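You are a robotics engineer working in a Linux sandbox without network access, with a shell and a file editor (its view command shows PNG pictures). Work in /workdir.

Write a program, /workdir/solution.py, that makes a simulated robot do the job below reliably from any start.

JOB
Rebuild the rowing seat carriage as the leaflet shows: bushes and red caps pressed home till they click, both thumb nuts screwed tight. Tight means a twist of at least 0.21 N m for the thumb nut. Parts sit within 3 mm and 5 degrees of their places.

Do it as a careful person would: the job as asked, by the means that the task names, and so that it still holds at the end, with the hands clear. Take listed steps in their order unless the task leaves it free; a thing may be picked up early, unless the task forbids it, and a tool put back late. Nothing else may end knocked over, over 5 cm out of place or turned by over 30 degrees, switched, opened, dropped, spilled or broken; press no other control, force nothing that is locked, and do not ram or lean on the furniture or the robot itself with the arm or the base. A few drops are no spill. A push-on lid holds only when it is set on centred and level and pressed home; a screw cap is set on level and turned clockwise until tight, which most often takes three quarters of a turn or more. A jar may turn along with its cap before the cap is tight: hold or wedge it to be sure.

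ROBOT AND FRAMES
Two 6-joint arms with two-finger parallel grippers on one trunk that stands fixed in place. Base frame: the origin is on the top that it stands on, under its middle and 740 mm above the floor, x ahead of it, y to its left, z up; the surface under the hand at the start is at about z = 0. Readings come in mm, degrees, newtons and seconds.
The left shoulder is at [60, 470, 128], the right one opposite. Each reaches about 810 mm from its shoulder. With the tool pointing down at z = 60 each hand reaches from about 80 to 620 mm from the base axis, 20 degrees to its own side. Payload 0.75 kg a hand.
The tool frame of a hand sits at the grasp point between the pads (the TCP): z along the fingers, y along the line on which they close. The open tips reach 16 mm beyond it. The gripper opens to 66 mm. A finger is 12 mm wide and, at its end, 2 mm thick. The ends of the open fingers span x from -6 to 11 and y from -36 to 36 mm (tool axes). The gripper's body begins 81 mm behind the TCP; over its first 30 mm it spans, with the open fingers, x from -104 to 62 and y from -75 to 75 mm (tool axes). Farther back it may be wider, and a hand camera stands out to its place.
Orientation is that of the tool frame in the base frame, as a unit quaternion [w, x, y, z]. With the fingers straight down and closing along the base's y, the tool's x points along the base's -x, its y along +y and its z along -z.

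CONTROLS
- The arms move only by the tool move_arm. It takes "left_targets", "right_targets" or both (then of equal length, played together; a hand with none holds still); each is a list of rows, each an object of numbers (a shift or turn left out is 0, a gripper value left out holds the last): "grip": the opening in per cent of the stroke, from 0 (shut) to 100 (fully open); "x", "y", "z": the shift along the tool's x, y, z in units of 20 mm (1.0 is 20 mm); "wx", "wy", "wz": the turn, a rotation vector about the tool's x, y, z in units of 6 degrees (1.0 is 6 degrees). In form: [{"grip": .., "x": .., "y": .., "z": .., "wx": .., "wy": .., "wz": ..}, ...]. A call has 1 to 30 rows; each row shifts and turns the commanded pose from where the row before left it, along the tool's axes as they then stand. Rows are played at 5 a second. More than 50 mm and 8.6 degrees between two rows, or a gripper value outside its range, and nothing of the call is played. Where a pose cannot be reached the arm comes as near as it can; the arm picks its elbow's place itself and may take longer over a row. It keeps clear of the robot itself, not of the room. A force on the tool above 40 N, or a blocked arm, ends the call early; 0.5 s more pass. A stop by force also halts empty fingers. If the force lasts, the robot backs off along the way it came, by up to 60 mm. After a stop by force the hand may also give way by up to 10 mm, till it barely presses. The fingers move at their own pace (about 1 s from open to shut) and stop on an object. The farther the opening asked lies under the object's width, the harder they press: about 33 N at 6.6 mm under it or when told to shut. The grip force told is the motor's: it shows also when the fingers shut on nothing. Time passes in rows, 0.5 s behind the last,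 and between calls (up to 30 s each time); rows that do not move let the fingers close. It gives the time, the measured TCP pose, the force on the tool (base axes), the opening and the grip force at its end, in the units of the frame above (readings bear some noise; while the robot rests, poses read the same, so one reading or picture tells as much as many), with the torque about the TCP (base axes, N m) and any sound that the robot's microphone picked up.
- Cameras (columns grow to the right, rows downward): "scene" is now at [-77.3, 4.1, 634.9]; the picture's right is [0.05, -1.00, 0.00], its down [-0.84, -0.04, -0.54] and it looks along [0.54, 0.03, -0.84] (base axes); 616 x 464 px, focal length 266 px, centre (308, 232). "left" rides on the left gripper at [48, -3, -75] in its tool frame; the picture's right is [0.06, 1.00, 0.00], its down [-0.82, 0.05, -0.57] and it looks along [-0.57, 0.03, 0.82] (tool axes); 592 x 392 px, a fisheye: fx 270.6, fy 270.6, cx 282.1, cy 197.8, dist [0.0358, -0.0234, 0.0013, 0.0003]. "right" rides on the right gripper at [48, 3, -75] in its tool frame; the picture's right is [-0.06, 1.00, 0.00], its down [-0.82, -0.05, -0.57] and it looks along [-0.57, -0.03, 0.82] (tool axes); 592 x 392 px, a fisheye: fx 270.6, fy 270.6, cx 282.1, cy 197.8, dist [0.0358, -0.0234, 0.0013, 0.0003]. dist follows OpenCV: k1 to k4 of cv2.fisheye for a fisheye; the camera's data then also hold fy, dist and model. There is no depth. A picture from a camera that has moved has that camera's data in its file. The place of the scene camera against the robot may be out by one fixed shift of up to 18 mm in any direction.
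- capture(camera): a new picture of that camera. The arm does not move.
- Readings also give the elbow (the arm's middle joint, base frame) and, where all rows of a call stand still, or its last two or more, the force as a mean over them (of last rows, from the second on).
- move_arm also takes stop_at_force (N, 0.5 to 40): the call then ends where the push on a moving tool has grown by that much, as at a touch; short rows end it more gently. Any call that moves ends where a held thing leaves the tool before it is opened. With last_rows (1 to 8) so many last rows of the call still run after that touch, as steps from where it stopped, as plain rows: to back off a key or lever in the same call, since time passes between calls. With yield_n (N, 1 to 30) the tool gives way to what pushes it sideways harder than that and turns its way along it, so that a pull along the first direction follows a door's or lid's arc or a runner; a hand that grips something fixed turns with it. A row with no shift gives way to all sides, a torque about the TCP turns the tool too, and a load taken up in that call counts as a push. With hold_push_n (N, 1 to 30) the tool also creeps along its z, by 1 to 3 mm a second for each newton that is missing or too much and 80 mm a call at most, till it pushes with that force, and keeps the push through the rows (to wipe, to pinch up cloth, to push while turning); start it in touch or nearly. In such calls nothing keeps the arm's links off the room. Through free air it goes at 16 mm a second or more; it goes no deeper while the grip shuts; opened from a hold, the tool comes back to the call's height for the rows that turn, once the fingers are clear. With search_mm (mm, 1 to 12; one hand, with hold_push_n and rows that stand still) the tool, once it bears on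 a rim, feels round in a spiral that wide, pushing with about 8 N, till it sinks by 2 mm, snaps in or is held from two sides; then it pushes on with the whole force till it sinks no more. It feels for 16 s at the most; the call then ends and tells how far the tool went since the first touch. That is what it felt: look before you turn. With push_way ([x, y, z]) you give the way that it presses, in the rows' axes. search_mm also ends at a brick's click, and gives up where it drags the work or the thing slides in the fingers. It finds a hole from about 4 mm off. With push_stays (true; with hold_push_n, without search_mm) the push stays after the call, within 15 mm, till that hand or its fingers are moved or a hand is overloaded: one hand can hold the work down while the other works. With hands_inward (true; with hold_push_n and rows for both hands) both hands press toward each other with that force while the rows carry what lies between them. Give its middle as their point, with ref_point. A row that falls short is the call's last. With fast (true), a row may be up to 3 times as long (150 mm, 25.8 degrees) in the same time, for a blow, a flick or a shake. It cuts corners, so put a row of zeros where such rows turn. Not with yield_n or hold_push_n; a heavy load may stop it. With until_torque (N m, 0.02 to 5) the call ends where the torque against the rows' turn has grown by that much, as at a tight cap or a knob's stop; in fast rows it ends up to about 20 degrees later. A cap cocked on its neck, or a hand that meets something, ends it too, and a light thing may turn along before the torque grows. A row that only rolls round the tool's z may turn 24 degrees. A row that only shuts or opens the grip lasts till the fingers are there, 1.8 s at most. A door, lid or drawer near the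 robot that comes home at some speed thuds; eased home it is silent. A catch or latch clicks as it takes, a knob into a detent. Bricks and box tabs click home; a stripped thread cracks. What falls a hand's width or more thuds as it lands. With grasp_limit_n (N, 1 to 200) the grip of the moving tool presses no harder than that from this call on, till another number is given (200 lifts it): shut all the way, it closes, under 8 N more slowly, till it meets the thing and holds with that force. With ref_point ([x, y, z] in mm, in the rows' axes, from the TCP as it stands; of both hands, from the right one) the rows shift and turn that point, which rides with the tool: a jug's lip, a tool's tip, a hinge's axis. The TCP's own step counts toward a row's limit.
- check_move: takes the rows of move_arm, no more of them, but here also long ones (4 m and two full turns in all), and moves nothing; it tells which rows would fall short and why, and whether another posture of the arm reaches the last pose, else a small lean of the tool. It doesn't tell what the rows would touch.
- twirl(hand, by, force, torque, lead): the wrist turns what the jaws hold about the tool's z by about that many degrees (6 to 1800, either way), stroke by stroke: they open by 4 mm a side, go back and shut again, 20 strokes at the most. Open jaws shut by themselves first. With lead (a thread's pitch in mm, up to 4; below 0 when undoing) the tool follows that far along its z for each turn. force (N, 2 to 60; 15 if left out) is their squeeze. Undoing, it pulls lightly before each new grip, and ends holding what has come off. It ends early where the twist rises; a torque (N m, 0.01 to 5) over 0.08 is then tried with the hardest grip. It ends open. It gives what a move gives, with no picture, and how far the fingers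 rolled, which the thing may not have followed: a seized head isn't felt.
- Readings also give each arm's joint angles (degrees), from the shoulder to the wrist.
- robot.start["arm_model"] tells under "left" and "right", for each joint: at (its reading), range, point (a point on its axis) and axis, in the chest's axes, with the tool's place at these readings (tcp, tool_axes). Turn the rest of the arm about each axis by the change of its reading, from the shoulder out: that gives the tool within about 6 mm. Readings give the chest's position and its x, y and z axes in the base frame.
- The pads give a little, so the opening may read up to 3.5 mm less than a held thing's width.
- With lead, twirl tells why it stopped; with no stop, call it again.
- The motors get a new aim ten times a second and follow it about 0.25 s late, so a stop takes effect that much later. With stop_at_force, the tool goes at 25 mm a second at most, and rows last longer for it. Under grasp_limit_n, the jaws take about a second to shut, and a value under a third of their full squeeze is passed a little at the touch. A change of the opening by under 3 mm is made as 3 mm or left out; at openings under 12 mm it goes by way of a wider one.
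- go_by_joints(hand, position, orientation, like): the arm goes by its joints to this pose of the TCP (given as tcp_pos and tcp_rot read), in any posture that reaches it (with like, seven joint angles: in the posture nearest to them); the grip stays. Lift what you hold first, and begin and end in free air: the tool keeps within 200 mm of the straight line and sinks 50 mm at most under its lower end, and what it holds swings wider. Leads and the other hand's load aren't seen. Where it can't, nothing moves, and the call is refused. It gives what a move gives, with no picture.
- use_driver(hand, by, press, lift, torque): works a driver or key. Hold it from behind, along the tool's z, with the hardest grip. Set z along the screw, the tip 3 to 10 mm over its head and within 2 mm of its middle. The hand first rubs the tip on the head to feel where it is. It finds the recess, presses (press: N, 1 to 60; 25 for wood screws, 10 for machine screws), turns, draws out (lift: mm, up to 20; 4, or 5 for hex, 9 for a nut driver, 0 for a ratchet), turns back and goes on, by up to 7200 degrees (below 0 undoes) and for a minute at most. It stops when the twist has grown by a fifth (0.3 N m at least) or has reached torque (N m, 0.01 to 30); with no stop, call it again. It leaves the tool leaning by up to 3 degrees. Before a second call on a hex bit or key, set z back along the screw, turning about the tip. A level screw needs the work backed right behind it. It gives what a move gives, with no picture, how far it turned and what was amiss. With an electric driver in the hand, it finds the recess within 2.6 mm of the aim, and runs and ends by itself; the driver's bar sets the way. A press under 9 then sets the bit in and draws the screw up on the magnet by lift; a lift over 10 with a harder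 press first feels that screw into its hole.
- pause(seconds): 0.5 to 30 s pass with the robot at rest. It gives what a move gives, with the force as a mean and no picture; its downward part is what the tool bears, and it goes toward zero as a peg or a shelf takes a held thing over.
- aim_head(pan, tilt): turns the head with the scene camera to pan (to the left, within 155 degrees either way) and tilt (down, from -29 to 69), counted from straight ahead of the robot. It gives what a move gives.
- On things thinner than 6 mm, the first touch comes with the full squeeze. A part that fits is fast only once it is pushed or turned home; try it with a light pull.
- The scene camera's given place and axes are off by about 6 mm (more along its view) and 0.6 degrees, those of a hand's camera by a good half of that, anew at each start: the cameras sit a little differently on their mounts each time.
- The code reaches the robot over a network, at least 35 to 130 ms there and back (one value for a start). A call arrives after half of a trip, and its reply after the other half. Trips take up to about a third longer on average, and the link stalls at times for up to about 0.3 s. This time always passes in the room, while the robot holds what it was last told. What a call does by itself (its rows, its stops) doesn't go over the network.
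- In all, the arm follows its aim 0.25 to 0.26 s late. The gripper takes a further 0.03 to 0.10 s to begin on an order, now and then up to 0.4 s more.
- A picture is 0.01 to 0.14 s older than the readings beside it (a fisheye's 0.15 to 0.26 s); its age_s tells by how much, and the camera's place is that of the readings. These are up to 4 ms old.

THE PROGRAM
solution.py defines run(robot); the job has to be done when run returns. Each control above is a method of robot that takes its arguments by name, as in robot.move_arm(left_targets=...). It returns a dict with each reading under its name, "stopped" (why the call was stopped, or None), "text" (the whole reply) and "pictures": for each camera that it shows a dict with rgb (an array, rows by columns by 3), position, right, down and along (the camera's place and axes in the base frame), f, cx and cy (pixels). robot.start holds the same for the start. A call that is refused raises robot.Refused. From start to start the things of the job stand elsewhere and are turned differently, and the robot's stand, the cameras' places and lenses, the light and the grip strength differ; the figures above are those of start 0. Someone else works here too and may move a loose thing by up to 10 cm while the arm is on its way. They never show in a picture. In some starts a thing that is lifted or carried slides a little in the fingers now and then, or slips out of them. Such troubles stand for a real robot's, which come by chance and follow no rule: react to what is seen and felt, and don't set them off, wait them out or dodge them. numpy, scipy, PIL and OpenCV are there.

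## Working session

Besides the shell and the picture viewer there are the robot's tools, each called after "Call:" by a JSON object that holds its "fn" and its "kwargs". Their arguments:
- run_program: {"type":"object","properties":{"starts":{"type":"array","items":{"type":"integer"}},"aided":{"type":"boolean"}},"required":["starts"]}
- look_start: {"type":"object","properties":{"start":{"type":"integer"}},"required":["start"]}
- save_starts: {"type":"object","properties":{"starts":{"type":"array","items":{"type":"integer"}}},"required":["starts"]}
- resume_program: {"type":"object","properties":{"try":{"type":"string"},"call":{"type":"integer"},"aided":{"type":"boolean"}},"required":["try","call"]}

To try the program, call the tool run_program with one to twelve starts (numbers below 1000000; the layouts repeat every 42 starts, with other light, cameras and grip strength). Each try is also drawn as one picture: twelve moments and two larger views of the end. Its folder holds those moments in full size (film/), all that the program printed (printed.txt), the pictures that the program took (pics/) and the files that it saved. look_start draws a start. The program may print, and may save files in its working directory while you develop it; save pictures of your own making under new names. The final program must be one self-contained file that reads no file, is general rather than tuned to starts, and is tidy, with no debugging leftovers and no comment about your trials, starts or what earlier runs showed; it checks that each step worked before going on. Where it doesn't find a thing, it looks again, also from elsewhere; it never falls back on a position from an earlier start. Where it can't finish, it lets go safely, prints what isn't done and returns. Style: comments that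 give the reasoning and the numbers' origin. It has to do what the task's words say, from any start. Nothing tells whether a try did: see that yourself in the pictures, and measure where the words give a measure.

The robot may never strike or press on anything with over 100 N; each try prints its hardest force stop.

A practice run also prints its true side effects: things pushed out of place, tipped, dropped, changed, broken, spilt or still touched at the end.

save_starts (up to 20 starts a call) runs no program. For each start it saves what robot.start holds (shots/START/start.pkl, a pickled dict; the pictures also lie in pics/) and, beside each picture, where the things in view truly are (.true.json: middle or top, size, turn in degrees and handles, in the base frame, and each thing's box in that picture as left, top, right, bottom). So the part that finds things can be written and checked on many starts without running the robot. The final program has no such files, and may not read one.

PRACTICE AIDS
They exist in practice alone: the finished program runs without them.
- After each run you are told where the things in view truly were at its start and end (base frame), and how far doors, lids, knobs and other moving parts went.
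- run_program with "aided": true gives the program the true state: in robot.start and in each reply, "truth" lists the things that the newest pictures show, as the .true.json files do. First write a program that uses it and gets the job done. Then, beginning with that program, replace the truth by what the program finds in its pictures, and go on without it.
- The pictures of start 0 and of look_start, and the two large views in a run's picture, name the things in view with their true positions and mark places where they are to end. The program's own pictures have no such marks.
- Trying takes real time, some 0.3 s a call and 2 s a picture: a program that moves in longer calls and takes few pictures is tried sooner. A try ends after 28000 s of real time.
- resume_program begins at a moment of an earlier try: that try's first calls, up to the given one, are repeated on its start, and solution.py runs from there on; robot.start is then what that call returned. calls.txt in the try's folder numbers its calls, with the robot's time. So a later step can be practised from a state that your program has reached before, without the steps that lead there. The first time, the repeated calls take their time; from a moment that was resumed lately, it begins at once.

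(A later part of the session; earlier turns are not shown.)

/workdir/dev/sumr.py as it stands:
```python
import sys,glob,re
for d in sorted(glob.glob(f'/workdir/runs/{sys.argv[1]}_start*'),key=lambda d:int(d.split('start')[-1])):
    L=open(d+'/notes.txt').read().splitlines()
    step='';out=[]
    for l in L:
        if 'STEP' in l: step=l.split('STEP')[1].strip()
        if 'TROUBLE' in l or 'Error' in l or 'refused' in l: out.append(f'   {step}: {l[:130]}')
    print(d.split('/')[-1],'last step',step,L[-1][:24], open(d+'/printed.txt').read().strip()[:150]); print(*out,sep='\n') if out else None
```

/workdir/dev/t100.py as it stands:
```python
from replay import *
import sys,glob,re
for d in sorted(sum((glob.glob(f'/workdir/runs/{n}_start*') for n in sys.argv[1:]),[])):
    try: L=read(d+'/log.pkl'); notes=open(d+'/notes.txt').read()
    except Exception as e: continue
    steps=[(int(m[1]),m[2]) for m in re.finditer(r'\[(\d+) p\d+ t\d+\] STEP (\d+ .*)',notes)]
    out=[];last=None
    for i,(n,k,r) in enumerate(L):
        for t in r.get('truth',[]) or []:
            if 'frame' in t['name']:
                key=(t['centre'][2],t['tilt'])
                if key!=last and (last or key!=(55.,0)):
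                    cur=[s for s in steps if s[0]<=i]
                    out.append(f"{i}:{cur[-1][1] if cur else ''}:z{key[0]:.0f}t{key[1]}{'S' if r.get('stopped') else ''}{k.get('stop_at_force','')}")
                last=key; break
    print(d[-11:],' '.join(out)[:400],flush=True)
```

Call:
{"fn": "run_program", "kwargs": {"starts": [113,114,115,116,118,119,120,121,123,124,85,86], "aided": true}}

```text
start 113: the program ran to its end; ended at 993 s after 580 calls; force stops 0; side effects: none; picture: runs/032_start113/film.png
truly, at the start (base frame, mm): side plate middle [434.0, -414.0, 22.0], turned 142.0 degrees; spacer ring middle [169.0, 32.0, 4.0], turned -79.0 degrees; seat roller middle [290.0, 256.0, 25.0], turned -78.0 degrees; guide roller middle [57.0, 133.0, 11.0], turned 88.0 degrees; spacer sleeve middle [156.0, 232.0, 20.0], turned 26.0 degrees; spacer ring middle [430.0, 148.0, 4.0], turned -128.0 degrees; seat roller middle [474.0, 16.0, 25.0], turned -80.0 degrees; guide roller middle [443.0, -128.0, 11.0], turned 163.0 degrees; spacer sleeve middle [218.0, 60.0, 20.0], turned 174.0 degrees; bronze bush middle [438.0, -220.0, 8.0], turned 24.0 degrees; thumb nut middle [177.0, -272.0, 13.0], turned 38.0 degrees; push cap middle [109.0, -310.0, 8.0], turned 49.0 degrees; bronze bush middle [338.0, -239.0, 8.0], turned -55.0 degrees; thumb nut middle [164.0, -184.0, 13.0], turned -163.0 degrees; push cap middle [261.0, -297.0, 8.0], turned 60.0 degrees; carriage frame middle [317.0, -80.0, 55.0], turned -90.0 degrees
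truly, at the end (base frame, mm): side plate middle [316.0, -81.0, 102.0], turned -90.0 degrees; seat roller middle [330.0, -10.0, 61.0], turned 150.0 degrees; guide roller middle [279.0, -116.0, 39.0], turned 16.0 degrees; spacer sleeve middle [279.0, -116.0, 70.0], turned -25.0 degrees; seat roller middle [330.0, -151.0, 61.0], turned -44.0 degrees; guide roller middle [279.0, -44.0, 39.0], turned 133.0 degrees; bronze bush middle [330.0, -10.0, 82.0], turned -129.0 degrees; thumb nut middle [330.0, -10.0, 107.0], turned 160.0 degrees; push cap middle [280.0, -116.0, 103.0], turned 105.0 degrees; thumb nut middle [330.0, -150.0, 107.0], turned -77.0 degrees; push cap middle [280.0, -44.0, 103.0], turned -4.0 degrees; yellow plate middle [405.0, 472.0, 59.0], turned 93.0 degrees; green plate middle [405.0, 564.0, 65.0], turned -97.0 degrees; blue plate middle [405.0, 380.0, 53.0], turned 91.0 degrees; star nut middle [405.0, 426.0, 38.0], turned 0.0 degrees; rubber washer middle [405.0, 518.0, 36.0], turned 90.0 degrees

start 114: the program ran to its end; ended at 945 s after 553 calls; force stops 0; side effects: none; picture: runs/032_start114/film.png
truly, at the start (base frame, mm): side plate middle [464.0, -417.0, 21.0], turned -10.0 degrees; spacer ring middle [350.0, 76.0, 4.0], turned 126.0 degrees; seat roller middle [427.0, 191.0, 25.0], turned 73.0 degrees; guide roller middle [344.0, 221.0, 11.0], turned 103.0 degrees; spacer sleeve middle [433.0, 295.0, 20.0], turned -84.0 degrees; spacer ring middle [467.0, -68.0, 4.0], turned -52.0 degrees; seat roller middle [141.0, 85.0, 25.0], turned 58.0 degrees; guide roller middle [210.0, 85.0, 11.0], turned -12.0 degrees; spacer sleeve middle [156.0, 295.0, 20.0], turned 98.0 degrees; bronze bush middle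 [437.0, -172.0, 8.0], turned -25.0 degrees; thumb nut middle [128.0, -235.0, 13.0], turned 50.0 degrees; push cap middle [120.0, -298.0, 8.0], turned -110.0 degrees; bronze bush middle [191.0, 16.0, 8.0], turned 11.0 degrees; thumb nut middle [227.0, -239.0, 13.0], turned 21.0 degrees; push cap middle [273.0, -387.0, 8.0], turned -129.0 degrees; carriage frame middle [317.0, -80.0, 55.0], turned -90.0 degrees
truly, at the end (base frame, mm): side plate middle [317.0, -79.0, 102.0], turned -90.0 degrees; spacer ring middle [330.0, -150.0, 32.0], turned 102.0 degrees; seat roller middle [330.0, -150.0, 61.0], turned 50.0 degrees; guide roller middle [280.0, -116.0, 39.0], turned -6.0 degrees; spacer sleeve middle [280.0, -116.0, 70.0], turned -150.0 degrees; guide roller middle [280.0, -44.0, 39.0], turned 154.0 degrees; spacer sleeve middle [280.0, -43.0, 70.0], turned -19.0 degrees; thumb nut middle [330.0, -150.0, 107.0], turned 32.0 degrees; push cap middle [280.0, -116.0, 103.0], turned -124.0 degrees; thumb nut middle [330.0, -10.0, 107.0], turned -180.0 degrees; push cap middle [280.0, -44.0, 103.0], turned 171.0 degrees; yellow plate middle [405.0, 472.0, 59.0], turned 93.0 degrees; green plate middle [405.0, 564.0, 65.0], turned -98.0 degrees; blue plate middle [405.0, 380.0, 53.0], turned 90.0 degrees; star nut middle [405.0, 426.0, 38.0], turned 0.0 degrees; rubber washer middle [405.0, 518.0, 36.0], turned 90.0 degrees

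start 115: the program ran to its end; ended at 955 s after 586 calls; force stops 0; side effects: none; picture: runs/032_start115/film.png
truly, at the start (base frame, mm): side plate middle [365.0, -417.0, 22.0], turned -145.0 degrees; spacer ring middle [464.0, 98.0, 4.0], turned -23.0 degrees; seat roller middle [147.0, 169.0, 25.0], turned 170.0 degrees; guide roller middle [357.0, 234.0, 11.0], turned -94.0 degrees; spacer sleeve middle [347.0, 152.0, 20.0], turned 6.0 degrees; spacer ring middle [434.0, 198.0, 4.0], turned -13.0 degrees; seat roller middle [297.0, 98.0, 25.0], turned -92.0 degrees; guide roller middle [97.0, 267.0, 11.0], turned -50.0 degrees; spacer sleeve middle [26.0, 195.0, 20.0], turned -7.0 degrees; bronze bush middle [487.0, 353.0, 8.0], turned 65.0 degrees; thumb nut middle [231.0, -229.0, 13.0], turned 43.0 degrees; push cap middle [368.0, -325.0, 8.0], turned -34.0 degrees; bronze bush middle [182.0, -30.0, 8.0], turned -88.0 degrees; thumb nut middle [189.0, -311.0, 13.0], turned 114.0 degrees; push cap middle [291.0, -244.0, 8.0], turned 119.0 degrees; carriage frame middle [317.0, -80.0, 55.0], turned -90.0 degrees
truly, at the end (base frame, mm): side plate middle [318.0, -79.0, 102.0], turned -90.0 degrees; spacer ring middle [330.0, -150.0, 32.0], turned -41.0 degrees; seat roller middle [331.0, -149.0, 61.0], turned -145.0 degrees; guide roller middle [280.0, -115.0, 39.0], turned 152.0 degrees; spacer sleeve middle [281.0, -115.0, 70.0], turned -38.0 degrees; guide roller middle [280.0, -43.0, 39.0], turned -89.0 degrees; spacer sleeve middle [280.0, -44.0, 70.0], turned -46.0 degrees; bronze bush middle [331.0, -149.0, 82.0], turned 5.0 degrees; thumb nut middle [330.0, -149.0, 107.0], turned 93.0 degrees; push cap middle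 [280.0, -115.0, 103.0], turned -4.0 degrees; thumb nut middle [330.0, -9.0, 107.0], turned -54.0 degrees; push cap middle [280.0, -43.0, 103.0], turned -31.0 degrees; yellow plate middle [405.0, 472.0, 59.0], turned 93.0 degrees; green plate middle [405.0, 564.0, 65.0], turned -97.0 degrees; blue plate middle [405.0, 380.0, 53.0], turned 91.0 degrees; star nut middle [405.0, 426.0, 38.0], turned 0.0 degrees

start 116: the program ran to its end; ended at 983 s after 596 calls; force stops 0; side effects: none; picture: runs/032_start116/film.png
truly, at the start (base frame, mm): side plate middle [426.0, -319.0, 25.0], turned 85.0 degrees; spacer ring middle [361.0, 213.0, 4.0], turned -101.0 degrees; seat roller middle [115.0, 332.0, 25.0], turned -156.0 degrees; guide roller middle [480.0, 280.0, 11.0], turned 96.0 degrees; spacer sleeve middle [399.0, 106.0, 20.0], turned 108.0 degrees; spacer ring middle [406.0, 292.0, 4.0], turned -19.0 degrees; seat roller middle [131.0, 141.0, 25.0], turned 1.0 degrees; guide roller middle [203.0, -96.0, 11.0], turned 77.0 degrees; spacer sleeve middle [456.0, -82.0, 20.0], turned -105.0 degrees; bronze bush middle [297.0, 78.0, 8.0], turned -98.0 degrees; thumb nut middle [236.0, -240.0, 13.0], turned 71.0 degrees; push cap middle [289.0, -237.0, 8.0], turned -23.0 degrees; bronze bush middle [446.0, 95.0, 8.0], turned 67.0 degrees; thumb nut middle [471.0, -6.0, 13.0], turned -176.0 degrees; push cap middle [211.0, -433.0, 8.0], turned 72.0 degrees; carriage frame middle [317.0, -80.0, 55.0], turned -90.0 degrees
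truly, at the end (base frame, mm): side plate middle [317.0, -81.0, 102.0], turned -90.0 degrees; seat roller middle [330.0, -10.0, 61.0], turned 121.0 degrees; guide roller middle [279.0, -116.0, 39.0], turned -31.0 degrees; spacer sleeve middle [280.0, -116.0, 70.0], turned 36.0 degrees; seat roller middle [330.0, -150.0, 61.0], turned 32.0 degrees; guide roller middle [280.0, -44.0, 39.0], turned -45.0 degrees; spacer sleeve middle [280.0, -44.0, 70.0], turned 165.0 degrees; thumb nut middle [330.0, -10.0, 107.0], turned -91.0 degrees; push cap middle [280.0, -116.0, 103.0], turned -80.0 degrees; bronze bush middle [330.0, -10.0, 82.0], turned -142.0 degrees; thumb nut middle [330.0, -150.0, 107.0], turned -119.0 degrees; push cap middle [280.0, -44.0, 103.0], turned 15.0 degrees; yellow plate middle [405.0, 472.0, 59.0], turned 93.0 degrees; green plate middle [405.0, 564.0, 65.0], turned -98.0 degrees; blue plate middle [405.0, 380.0, 53.0], turned 90.0 degrees; star nut middle [405.0, 426.0, 38.0], turned 0.0 degrees

start 118: the program ran to its end; ended at 1051 s after 617 calls; force stops 0; side effects: none; picture: runs/032_start118/film.png
truly, at the start (base frame, mm): side plate middle [300.0, -429.0, 21.0], turned 72.0 degrees; spacer ring middle [270.0, 252.0, 4.0], turned -99.0 degrees; seat roller middle [416.0, 236.0, 25.0], turned 106.0 degrees; guide roller middle [146.0, 235.0, 11.0], turned 30.0 degrees; spacer sleeve middle [243.0, 324.0, 20.0], turned 26.0 degrees; spacer ring middle [349.0, 4.0, 4.0], turned 86.0 degrees; seat roller middle [173.0, 157.0, 25.0], turned -172.0 degrees; guide roller middle [297.0, 153.0, 11.0], turned -156.0 degrees; spacer sleeve middle [12.0, 259.0, 20.0], turned 176.0 degrees; bronze bush middle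 [317.0, 207.0, 8.0], turned 175.0 degrees; thumb nut middle [356.0, -47.0, 13.0], turned -37.0 degrees; push cap middle [340.0, -142.0, 8.0], turned -97.0 degrees; bronze bush middle [360.0, -222.0, 8.0], turned -174.0 degrees; thumb nut middle [105.0, -37.0, 13.0], turned 9.0 degrees; push cap middle [100.0, -202.0, 8.0], turned 54.0 degrees; carriage frame middle [217.0, -80.0, 55.0], turned -90.0 degrees
truly, at the end (base frame, mm): side plate middle [217.0, -81.0, 102.0], turned -90.0 degrees; seat roller middle [230.0, -150.0, 61.0], turned 68.0 degrees; guide roller middle [179.0, -45.0, 39.0], turned -69.0 degrees; spacer sleeve middle [180.0, -116.0, 70.0], turned 6.0 degrees; seat roller middle [230.0, -10.0, 61.0], turned 65.0 degrees; guide roller middle [180.0, -117.0, 39.0], turned 84.0 degrees; thumb nut middle [230.0, -10.0, 107.0], turned -91.0 degrees; push cap middle [180.0, -116.0, 103.0], turned -8.0 degrees; bronze bush middle [230.0, -10.0, 82.0], turned 42.0 degrees; thumb nut middle [230.0, -150.0, 107.0], turned -164.0 degrees; push cap middle [180.0, -44.0, 103.0], turned -67.0 degrees; yellow plate middle [305.0, 472.0, 59.0], turned 93.0 degrees; green plate middle [305.0, 564.0, 65.0], turned -98.0 degrees; blue plate middle [305.0, 380.0, 53.0], turned 90.0 degrees; star nut middle [305.0, 426.0, 38.0], turned 0.0 degrees; rubber washer middle [305.0, 518.0, 36.0], turned 90.0 degrees

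start 119: the program ran to its end; ended at 1000 s after 579 calls; force stops 0; side effects: none; picture: runs/032_start119/film.png
truly, at the start (base frame, mm): side plate middle [382.0, -288.0, 25.0], turned -17.0 degrees; spacer ring middle [402.0, 192.0, 4.0], turned 114.0 degrees; seat roller middle [149.0, 329.0, 25.0], turned 31.0 degrees; guide roller middle [200.0, 22.0, 11.0], turned -160.0 degrees; spacer sleeve middle [528.0, 201.0, 20.0], turned -9.0 degrees; spacer ring middle [304.0, 170.0, 4.0], turned 79.0 degrees; seat roller middle [465.0, -51.0, 25.0], turned -140.0 degrees; guide roller middle [437.0, -165.0, 11.0], turned 42.0 degrees; spacer sleeve middle [365.0, 68.0, 20.0], turned -6.0 degrees; bronze bush middle [481.0, 22.0, 8.0], turned -176.0 degrees; thumb nut middle [225.0, -326.0, 13.0], turned -13.0 degrees; push cap middle [175.0, -188.0, 8.0], turned 56.0 degrees; bronze bush middle [291.0, 79.0, 8.0], turned 124.0 degrees; thumb nut middle [174.0, -66.0, 13.0], turned 9.0 degrees; push cap middle [218.0, -416.0, 8.0], turned -152.0 degrees; carriage frame middle [317.0, -80.0, 55.0], turned -90.0 degrees
truly, at the end (base frame, mm): side plate middle [317.0, -79.0, 102.0], turned -90.0 degrees; guide roller middle [280.0, -116.0, 39.0], turned 139.0 degrees; spacer sleeve middle [280.0, -116.0, 70.0], turned -85.0 degrees; spacer ring middle [330.0, -150.0, 32.0], turned 60.0 degrees; seat roller middle [330.0, -150.0, 61.0], turned -112.0 degrees; guide roller middle [280.0, -44.0, 39.0], turned 12.0 degrees; spacer sleeve middle [280.0, -44.0, 70.0], turned -148.0 degrees; bronze bush middle [330.0, -150.0, 82.0], turned -139.0 degrees; thumb nut middle [330.0, -10.0, 107.0], turned 10.0 degrees; push cap middle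 [280.0, -44.0, 103.0], turned -49.0 degrees; thumb nut middle [330.0, -150.0, 107.0], turned 104.0 degrees; push cap middle [280.0, -116.0, 103.0], turned -75.0 degrees; yellow plate middle [405.0, 472.0, 59.0], turned 93.0 degrees; green plate middle [405.0, 564.0, 65.0], turned -98.0 degrees; blue plate middle [405.0, 380.0, 53.0], turned 90.0 degrees; star nut middle [405.0, 426.0, 38.0], turned 0.0 degrees

start 120: the program ran to its end; ended at 963 s after 585 calls; force stops 0; side effects: none; picture: runs/032_start120/film.png
truly, at the start (base frame, mm): side plate middle [333.0, -406.0, 25.0], turned -114.0 degrees; spacer ring middle [38.0, 136.0, 4.0], turned 115.0 degrees; seat roller middle [177.0, 74.0, 25.0], turned 80.0 degrees; guide roller middle [413.0, 214.0, 11.0], turned -14.0 degrees; spacer sleeve middle [431.0, -135.0, 20.0], turned -161.0 degrees; spacer ring middle [291.0, 183.0, 4.0], turned 151.0 degrees; seat roller middle [389.0, -74.0, 25.0], turned -44.0 degrees; guide roller middle [310.0, 94.0, 11.0], turned -161.0 degrees; spacer sleeve middle [316.0, 25.0, 20.0], turned 67.0 degrees; bronze bush middle [296.0, 244.0, 8.0], turned -141.0 degrees; thumb nut middle [64.0, -79.0, 13.0], turned -155.0 degrees; push cap middle [393.0, -194.0, 8.0], turned -25.0 degrees; bronze bush middle [138.0, -93.0, 8.0], turned -32.0 degrees; thumb nut middle [128.0, -205.0, 13.0], turned 106.0 degrees; push cap middle [173.0, -390.0, 8.0], turned 55.0 degrees; carriage frame middle [267.0, -130.0, 55.0], turned -90.0 degrees
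truly, at the end (base frame, mm): side plate middle [267.0, -131.0, 102.0], turned -90.0 degrees; seat roller middle [280.0, -60.0, 61.0], turned -11.0 degrees; guide roller middle [230.0, -166.0, 39.0], turned -85.0 degrees; spacer sleeve middle [230.0, -166.0, 70.0], turned -161.0 degrees; seat roller middle [280.0, -200.0, 61.0], turned 3.0 degrees; guide roller middle [230.0, -94.0, 39.0], turned 163.0 degrees; spacer sleeve middle [230.0, -94.0, 70.0], turned -43.0 degrees; thumb nut middle [280.0, -60.0, 107.0], turned 122.0 degrees; push cap middle [230.0, -166.0, 103.0], turned 73.0 degrees; thumb nut middle [280.0, -200.0, 107.0], turned 120.0 degrees; push cap middle [230.0, -94.0, 103.0], turned -66.0 degrees; green plate middle [355.0, 514.0, 65.0], turned -97.0 degrees; yellow plate middle [355.0, 422.0, 59.0], turned 93.0 degrees; dumbbell bar middle [205.0, 680.0, 92.0], turned -90.0 degrees; rubber washer middle [355.0, 468.0, 36.0], turned 90.0 degrees; white plate middle [355.0, 560.0, 48.0], turned -90.0 degrees

start 121: the program ran to its end; ended at 1102 s after 654 calls; force stops 0; side effects: none; picture: runs/032_start121/film.png
truly, at the start (base frame, mm): side plate middle [393.0, -396.0, 24.0], turned -157.0 degrees; spacer ring middle [494.0, 265.0, 4.0], turned -142.0 degrees; seat roller middle [101.0, 107.0, 25.0], turned 172.0 degrees; guide roller middle [354.0, 143.0, 11.0], turned 137.0 degrees; spacer sleeve middle [414.0, 223.0, 20.0], turned -22.0 degrees; spacer ring middle [266.0, 349.0, 4.0], turned 7.0 degrees; seat roller middle [427.0, -69.0, 25.0], turned -111.0 degrees; guide roller middle [359.0, 206.0, 11.0], turned -153.0 degrees; spacer sleeve middle [349.0, 258.0, 20.0], turned 59.0 degrees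; bronze bush middle [343.0, 51.0, 8.0], turned 12.0 degrees; thumb nut middle [326.0, -254.0, 13.0], turned 84.0 degrees; push cap middle [223.0, -119.0, 8.0], turned -119.0 degrees; bronze bush middle [459.0, 103.0, 8.0], turned 128.0 degrees; thumb nut middle [160.0, -363.0, 13.0], turned -66.0 degrees; push cap middle [458.0, -195.0, 8.0], turned 22.0 degrees; carriage frame middle [317.0, -80.0, 55.0], turned -90.0 degrees
truly, at the end (base frame, mm): side plate middle [317.0, -79.0, 102.0], turned -90.0 degrees; seat roller middle [330.0, -9.0, 61.0], turned 145.0 degrees; guide roller middle [280.0, -115.0, 39.0], turned 34.0 degrees; spacer sleeve middle [280.0, -43.0, 70.0], turned 153.0 degrees; seat roller middle [330.0, -149.0, 61.0], turned -55.0 degrees; guide roller middle [280.0, -43.0, 39.0], turned 136.0 degrees; spacer sleeve middle [280.0, -115.0, 70.0], turned 4.0 degrees; thumb nut middle [330.0, -150.0, 107.0], turned -61.0 degrees; push cap middle [280.0, -116.0, 103.0], turned 177.0 degrees; thumb nut middle [330.0, -10.0, 107.0], turned 122.0 degrees; push cap middle [280.0, -44.0, 103.0], turned -130.0 degrees; yellow plate middle [405.0, 472.0, 59.0], turned 93.0 degrees; green plate middle [405.0, 564.0, 65.0], turned -98.0 degrees; blue plate middle [405.0, 380.0, 53.0], turned 90.0 degrees; star nut middle [405.0, 426.0, 38.0], turned 0.0 degrees; rubber washer middle [405.0, 518.0, 36.0], turned 90.0 degrees

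start 123: the program ran to its end; ended at 987 s after 584 calls; force stops 0; side effects: none; picture: runs/032_start123/film.png
truly, at the start (base frame, mm): side plate middle [415.0, -446.0, 19.0], turned -12.0 degrees; spacer ring middle [424.0, 303.0, 4.0], turned 99.0 degrees; seat roller middle [252.0, 130.0, 25.0], turned 16.0 degrees; guide roller middle [326.0, 95.0, 11.0], turned -10.0 degrees; spacer sleeve middle [446.0, -119.0, 20.0], turned -41.0 degrees; spacer ring middle [485.0, 5.0, 4.0], turned 54.0 degrees; seat roller middle [147.0, -36.0, 25.0], turned -61.0 degrees; guide roller middle [353.0, 250.0, 11.0], turned -170.0 degrees; spacer sleeve middle [378.0, 64.0, 20.0], turned -56.0 degrees; bronze bush middle [172.0, 285.0, 8.0], turned 70.0 degrees; thumb nut middle [268.0, -284.0, 13.0], turned 35.0 degrees; push cap middle [188.0, -122.0, 8.0], turned 123.0 degrees; bronze bush middle [390.0, 165.0, 8.0], turned 83.0 degrees; thumb nut middle [144.0, -246.0, 13.0], turned -132.0 degrees; push cap middle [335.0, -263.0, 8.0], turned -162.0 degrees; carriage frame middle [317.0, -80.0, 55.0], turned -90.0 degrees
truly, at the end (base frame, mm): side plate middle [317.0, -80.0, 102.0], turned -90.0 degrees; seat roller middle [330.0, -150.0, 61.0], turned 46.0 degrees; guide roller middle [280.0, -44.0, 39.0], turned -74.0 degrees; seat roller middle [330.0, -10.0, 61.0], turned -150.0 degrees; guide roller middle [280.0, -116.0, 39.0], turned 77.0 degrees; spacer sleeve middle [280.0, -116.0, 70.0], turned -109.0 degrees; thumb nut middle [330.0, -10.0, 107.0], turned -86.0 degrees; push cap middle [280.0, -116.0, 103.0], turned 31.0 degrees; bronze bush middle [330.0, -10.0, 82.0], turned -94.0 degrees; thumb nut middle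 [330.0, -150.0, 107.0], turned -75.0 degrees; push cap middle [280.0, -44.0, 103.0], turned -161.0 degrees; yellow plate middle [405.0, 472.0, 59.0], turned 93.0 degrees; green plate middle [405.0, 564.0, 65.0], turned -98.0 degrees; blue plate middle [405.0, 380.0, 53.0], turned 90.0 degrees; star nut middle [405.0, 426.0, 38.0], turned 0.0 degrees; rubber washer middle [405.0, 518.0, 36.0], turned 90.0 degrees

start 124: the program ran to its end; ended at 1072 s after 649 calls; force stops 0; side effects: none; picture: runs/032_start124/film.png
truly, at the start (base frame, mm): side plate middle [359.0, -426.0, 20.0], turned 178.0 degrees; spacer ring middle [359.0, 207.0, 4.0], turned -88.0 degrees; seat roller middle [177.0, 162.0, 25.0], turned -134.0 degrees; guide roller middle [148.0, -60.0, 11.0], turned 61.0 degrees; spacer sleeve middle [172.0, 311.0, 20.0], turned -173.0 degrees; spacer ring middle [309.0, 191.0, 4.0], turned 144.0 degrees; seat roller middle [360.0, 88.0, 25.0], turned -146.0 degrees; guide roller middle [140.0, 7.0, 11.0], turned -135.0 degrees; spacer sleeve middle [379.0, 171.0, 20.0], turned 88.0 degrees; bronze bush middle [486.0, 15.0, 8.0], turned 177.0 degrees; thumb nut middle [311.0, -250.0, 13.0], turned 168.0 degrees; push cap middle [117.0, -315.0, 8.0], turned -112.0 degrees; bronze bush middle [517.0, 199.0, 8.0], turned -105.0 degrees; thumb nut middle [464.0, -36.0, 13.0], turned -35.0 degrees; push cap middle [495.0, -176.0, 8.0], turned -1.0 degrees; carriage frame middle [317.0, -80.0, 55.0], turned -90.0 degrees
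truly, at the end (base frame, mm): side plate middle [316.0, -80.0, 102.0], turned -90.0 degrees; seat roller middle [329.0, -150.0, 61.0], turned -115.0 degrees; guide roller middle [279.0, -116.0, 39.0], turned -90.0 degrees; spacer sleeve middle [279.0, -116.0, 70.0], turned 153.0 degrees; spacer ring middle [330.0, -150.0, 32.0], turned 118.0 degrees; guide roller middle [279.0, -45.0, 39.0], turned 151.0 degrees; spacer sleeve middle [279.0, -44.0, 70.0], turned -48.0 degrees; bronze bush middle [329.0, -150.0, 82.0], turned 178.0 degrees; thumb nut middle [330.0, -10.0, 107.0], turned -44.0 degrees; push cap middle [280.0, -44.0, 103.0], turned 143.0 degrees; thumb nut middle [330.0, -150.0, 107.0], turned -15.0 degrees; push cap middle [280.0, -116.0, 103.0], turned -92.0 degrees; yellow plate middle [405.0, 472.0, 59.0], turned 93.0 degrees; green plate middle [405.0, 564.0, 65.0], turned -97.0 degrees; blue plate middle [405.0, 380.0, 53.0], turned 91.0 degrees; star nut middle [405.0, 426.0, 38.0], turned 0.0 degrees

start 85: the program ran to its end; ended at 861 s after 518 calls; force stops 0; side effects: none; picture: runs/032_start85/film.png
truly, at the start (base frame, mm): side plate middle [416.0, -518.0, 22.0], turned 111.0 degrees; spacer ring middle [216.0, -25.0, 4.0], turned -59.0 degrees; seat roller middle [94.0, -139.0, 25.0], turned -43.0 degrees; guide roller middle [426.0, 122.0, 11.0], turned 84.0 degrees; spacer sleeve middle [180.0, -145.0, 20.0], turned 41.0 degrees; spacer ring middle [297.0, 140.0, 4.0], turned -24.0 degrees; seat roller middle [183.0, 262.0, 25.0], turned -15.0 degrees; guide roller middle [323.0, -28.0, 11.0], turned -76.0 degrees; spacer sleeve middle [484.0, 125.0, 20.0], turned -78.0 degrees; bronze bush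 middle [272.0, 28.0, 8.0], turned 135.0 degrees; thumb nut middle [222.0, -532.0, 13.0], turned 109.0 degrees; push cap middle [221.0, -367.0, 8.0], turned 45.0 degrees; bronze bush middle [439.0, -306.0, 8.0], turned -174.0 degrees; thumb nut middle [436.0, -194.0, 13.0], turned 55.0 degrees; push cap middle [283.0, -467.0, 8.0], turned -131.0 degrees; blue plate middle [355.0, 280.0, 53.0], turned 90.0 degrees
truly, at the end (base frame, mm): side plate middle [268.0, -179.0, 102.0], turned -90.0 degrees; seat roller middle [280.0, -110.0, 61.0], turned -146.0 degrees; guide roller middle [230.0, -216.0, 39.0], turned -118.0 degrees; seat roller middle [280.0, -250.0, 61.0], turned -5.0 degrees; guide roller middle [230.0, -144.0, 39.0], turned -120.0 degrees; spacer sleeve middle [230.0, -216.0, 70.0], turned -134.0 degrees; bronze bush middle [280.0, -110.0, 82.0], turned -22.0 degrees; thumb nut middle [280.0, -110.0, 107.0], turned -150.0 degrees; push cap middle [230.0, -216.0, 103.0], turned 60.0 degrees; thumb nut middle [280.0, -250.0, 107.0], turned 118.0 degrees; push cap middle [230.0, -144.0, 103.0], turned -175.0 degrees; dumbbell bar middle [205.0, 630.0, 92.0], turned -90.0 degrees; green plate middle [355.0, 464.0, 65.0], turned -98.0 degrees; white plate middle [355.0, 510.0, 48.0], turned -90.0 degrees; yellow plate middle [355.0, 372.0, 59.0], turned 93.0 degrees; rubber washer middle [355.0, 418.0, 36.0], turned 90.0 degrees

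start 86: the program ran to its end; ended at 936 s after 547 calls; force stops 0; side effects: none; picture: runs/032_start86/film.png
truly, at the start (base frame, mm): side plate middle [403.0, -436.0, 20.0], turned 19.0 degrees; spacer ring middle [48.0, 90.0, 4.0], turned -20.0 degrees; seat roller middle [457.0, 271.0, 25.0], turned -154.0 degrees; guide roller middle [246.0, 99.0, 11.0], turned 29.0 degrees; spacer sleeve middle [114.0, -101.0, 20.0], turned -122.0 degrees; spacer ring middle [250.0, 167.0, 4.0], turned -73.0 degrees; seat roller middle [389.0, 4.0, 25.0], turned -166.0 degrees; guide roller middle [223.0, 270.0, 11.0], turned -46.0 degrees; spacer sleeve middle [304.0, 254.0, 20.0], turned -16.0 degrees; bronze bush middle [418.0, 108.0, 8.0], turned -172.0 degrees; thumb nut middle [235.0, -434.0, 13.0], turned -80.0 degrees; push cap middle [102.0, -167.0, 8.0], turned -69.0 degrees; bronze bush middle [410.0, -139.0, 8.0], turned 123.0 degrees; thumb nut middle [137.0, -238.0, 13.0], turned -156.0 degrees; push cap middle [444.0, -201.0, 8.0], turned 30.0 degrees; carriage frame middle [267.0, -80.0, 55.0], turned -90.0 degrees
truly, at the end (base frame, mm): side plate middle [267.0, -81.0, 102.0], turned -90.0 degrees; seat roller middle [279.0, -151.0, 61.0], turned 156.0 degrees; guide roller middle [230.0, -117.0, 39.0], turned -89.0 degrees; seat roller middle [279.0, -10.0, 61.0], turned -154.0 degrees; guide roller middle [229.0, -45.0, 39.0], turned -148.0 degrees; spacer sleeve middle [230.0, -117.0, 70.0], turned -96.0 degrees; thumb nut middle [280.0, -10.0, 107.0], turned -178.0 degrees; push cap middle [230.0, -44.0, 103.0], turned 170.0 degrees; bronze bush middle [279.0, -10.0, 82.0], turned 3.0 degrees; thumb nut middle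 [280.0, -150.0, 107.0], turned -74.0 degrees; push cap middle [230.0, -116.0, 103.0], turned -90.0 degrees; yellow plate middle [355.0, 472.0, 59.0], turned 93.0 degrees; green plate middle [355.0, 564.0, 65.0], turned -98.0 degrees; blue plate middle [355.0, 380.0, 53.0], turned 90.0 degrees; star nut middle [355.0, 426.0, 38.0], turned 0.0 degrees; rubber washer middle [355.0, 518.0, 36.0], turned 90.0 degrees
```

```bash
cd /workdir; python3 dev/sumr.py 032; cat runs/032_start*/printed.txt | head; cd dev; python3 t100.py 032
```

```text
032_start85 last step 14 push cap [517 p110 t858]    check 
   9 spacer sleeve: [289 p73 t501] TROUBLE something is in the way of the spacer sleeve 
032_start86 last step 14 push cap [546 p111 t932]    check 
032_start113 last step 14 push cap [579 p128 t990]    check 
   5 bronze bush: [201 p51 t364] TROUBLE stopped in row 11 (right hand): the held thing left the tool; the commanded pose is now the measured one 
032_start114 last step 14 push cap [552 p118 t941]    check 
   11 thumb nut: [372 p95 t648] TROUBLE the thumb nut has not taken its thread 
032_start115 last step 14 push cap [585 p123 t951]    check 
032_start116 last step 14 push cap [595 p123 t979]    check 
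032_start118 last step 14 push cap [616 p136 t1048]    chec 
   1 spacer ring: [55 p16 t109] TROUBLE stopped in row 11 (left hand): the held thing left the tool; the commanded pose is now the measured one 
   12 thumb nut: [517 p118 t884] TROUBLE the thumb nut has not taken its thread 
032_start119 last step 14 push cap [578 p125 t996]    check 
032_start120 last step 14 push cap [584 p121 t960]    check 
   4 bronze bush: [155 p40 t277] TROUBLE the bronze bush has slipped from the fingers 
   13 push cap: [500 p100 t828] TROUBLE the arm is in its own way 
032_start121 last step 14 push cap [653 p143 t1098]    chec 
   11 thumb nut: [420 p102 t711] TROUBLE the thumb nut has not taken its thread 
   12 thumb nut: [503 p114 t851] TROUBLE the thumb nut has not taken its thread 
   12 thumb nut: [519 p120 t882] TROUBLE the thumb nut has not taken its thread 
032_start123 last step 14 push cap [583 p118 t983]    check 
032_start124 last step 14 push cap [648 p129 t1068]    chec 
   3 seat roller: [157 p39 t278] TROUBLE stopped in row 5 (right hand): the held thing left the tool; the commanded pose is now the measured one 
32_start113 126:2 seat roller:z56t0 127:2 seat roller:z55t0 430:11 thumb nut:z56t1 431:11 thumb nut:z55t0 442:11 thumb nut:z56t0 443:11 thumb nut:z55t0 453:11 thumb nut:z56t0 454:11 thumb nut:z55t0 501:12 thumb nut:z56t0 502:12 thumb nut:z55t0 511:12 thumb nut:z56t0 512:12 thumb nut:z55t0
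32_start114 386:11 thumb nut:z56t1 387:11 thumb nut:z56t0 389:11 thumb nut:z55t0 398:11 thumb nut:z56t0 399:11 thumb nut:z55t0 408:11 thumb nut:z56t0 409:11 thumb nut:z55t0 413:11 thumb nut:z56t0 414:11 thumb nut:z55t0 456:12 thumb nut:z56t0 457:12 thumb nut:z55t0 466:12 thumb nut:z56t0 467:12 thumb nut:z55t0 476:12 thumb nut:z56t0 478:12 thumb nut:z55t0
32_start115 461:11 thumb nut:z56t0 462:11 thumb nut:z55t0 504:12 thumb nut:z56t0 505:12 thumb nut:z55t0 517:12 thumb nut:z56t0 518:12 thumb nut:z55t0 527:12 thumb nut:z56t1 529:12 thumb nut:z55t0
32_start116 419:11 thumb nut:z56t1 420:11 thumb nut:z55t0 444:11 thumb nut:z56t0 446:11 thumb nut:z55t0 502:12 thumb nut:z56t0 503:12 thumb nut:z55t0 507:12 thumb nut:z56t0 508:12 thumb nut:z55t0
32_start118 473:11 thumb nut:z56t1 474:11 thumb nut:z55t0 479:11 thumb nut:z56t0 480:11 thumb nut:z55t0 539:12 thumb nut:z56t0 540:12 thumb nut:z55t0 556:12 thumb nut:z56t0 557:12 thumb nut:z55t0 561:12 thumb nut:z56t0 563:12 thumb nut:z55t0
32_start119 436:11 thumb nut:z56t0 437:11 thumb nut:z55t0 443:11 thumb nut:z56t1 444:11 thumb nut:z55t0 448:11 thumb nut:z56t0 449:11 thumb nut:z55t0 460:11 thumb nut:z56t0 461:11 thumb nut:z56t1 462:11 thumb nut:z55t0 511:12 thumb nut:z56t0 512:12 thumb nut:z55t0 522:12 thumb nut:z56t0 523:12 thumb nut:z55t0
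32_start120 378:11 thumb nut:z56t0 379:11 thumb nut:z55t0 394:11 thumb nut:z56t0 396:11 thumb nut:z55t0 456:12 thumb nut:z56t0 457:12 thumb nut:z55t0 470:12 thumb nut:z56t0 471:12 thumb nut:z55t0
32_start121 443:11 thumb nut:z56t1 444:11 thumb nut:z55t0 449:11 thumb nut:z56t0 450:11 thumb nut:z55t0 519:12 thumb nut:z56t1 520:12 thumb nut:z57t2 567:12 thumb nut:z57t1 568:12 thumb nut:z57t2 573:12 thumb nut:z57t1 574:12 thumb nut:z57t2 578:12 thumb nut:z55t0
32_start123 441:11 thumb nut:z56t0 442:11 thumb nut:z55t0 455:11 thumb nut:z56t0 456:11 thumb nut:z55t0 460:11 thumb nut:z56t1 462:11 thumb nut:z55t0 492:12 thumb nut:z56t0 494:12 thumb nut:z55t0 499:12 thumb nut:z56t0 500:12 thumb nut:z55t0 505:12 thumb nut:z56t1 506:12 thumb nut:z55t0 511:12 thumb nut:z56t1 512:12 thumb nut:z55t0
32_start124 488:11 thumb nut:z56t0 489:11 thumb nut:z55t0 544:12 thumb nut:z56t0 545:12 thumb nut:z55t0 549:12 thumb nut:z56t0 550:12 thumb nut:z55t0 556:12 thumb nut:z56t0 557:12 thumb nut:z55t0
032_start85 137:3 seat roller:z56t0 138:3 seat roller:z55t0 456:12 thumb nut:z56t0S 459:12 thumb nut:z55t0
032_start86 404:11 thumb nut:z56t0 405:11 thumb nut:z55t0 417:11 thumb nut:z56t0 418:11 thumb nut:z55t0 424:11 thumb nut:z56t0 425:11 thumb nut:z55t0 477:12 thumb nut:z56t0 478:12 thumb nut:z55t0
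```

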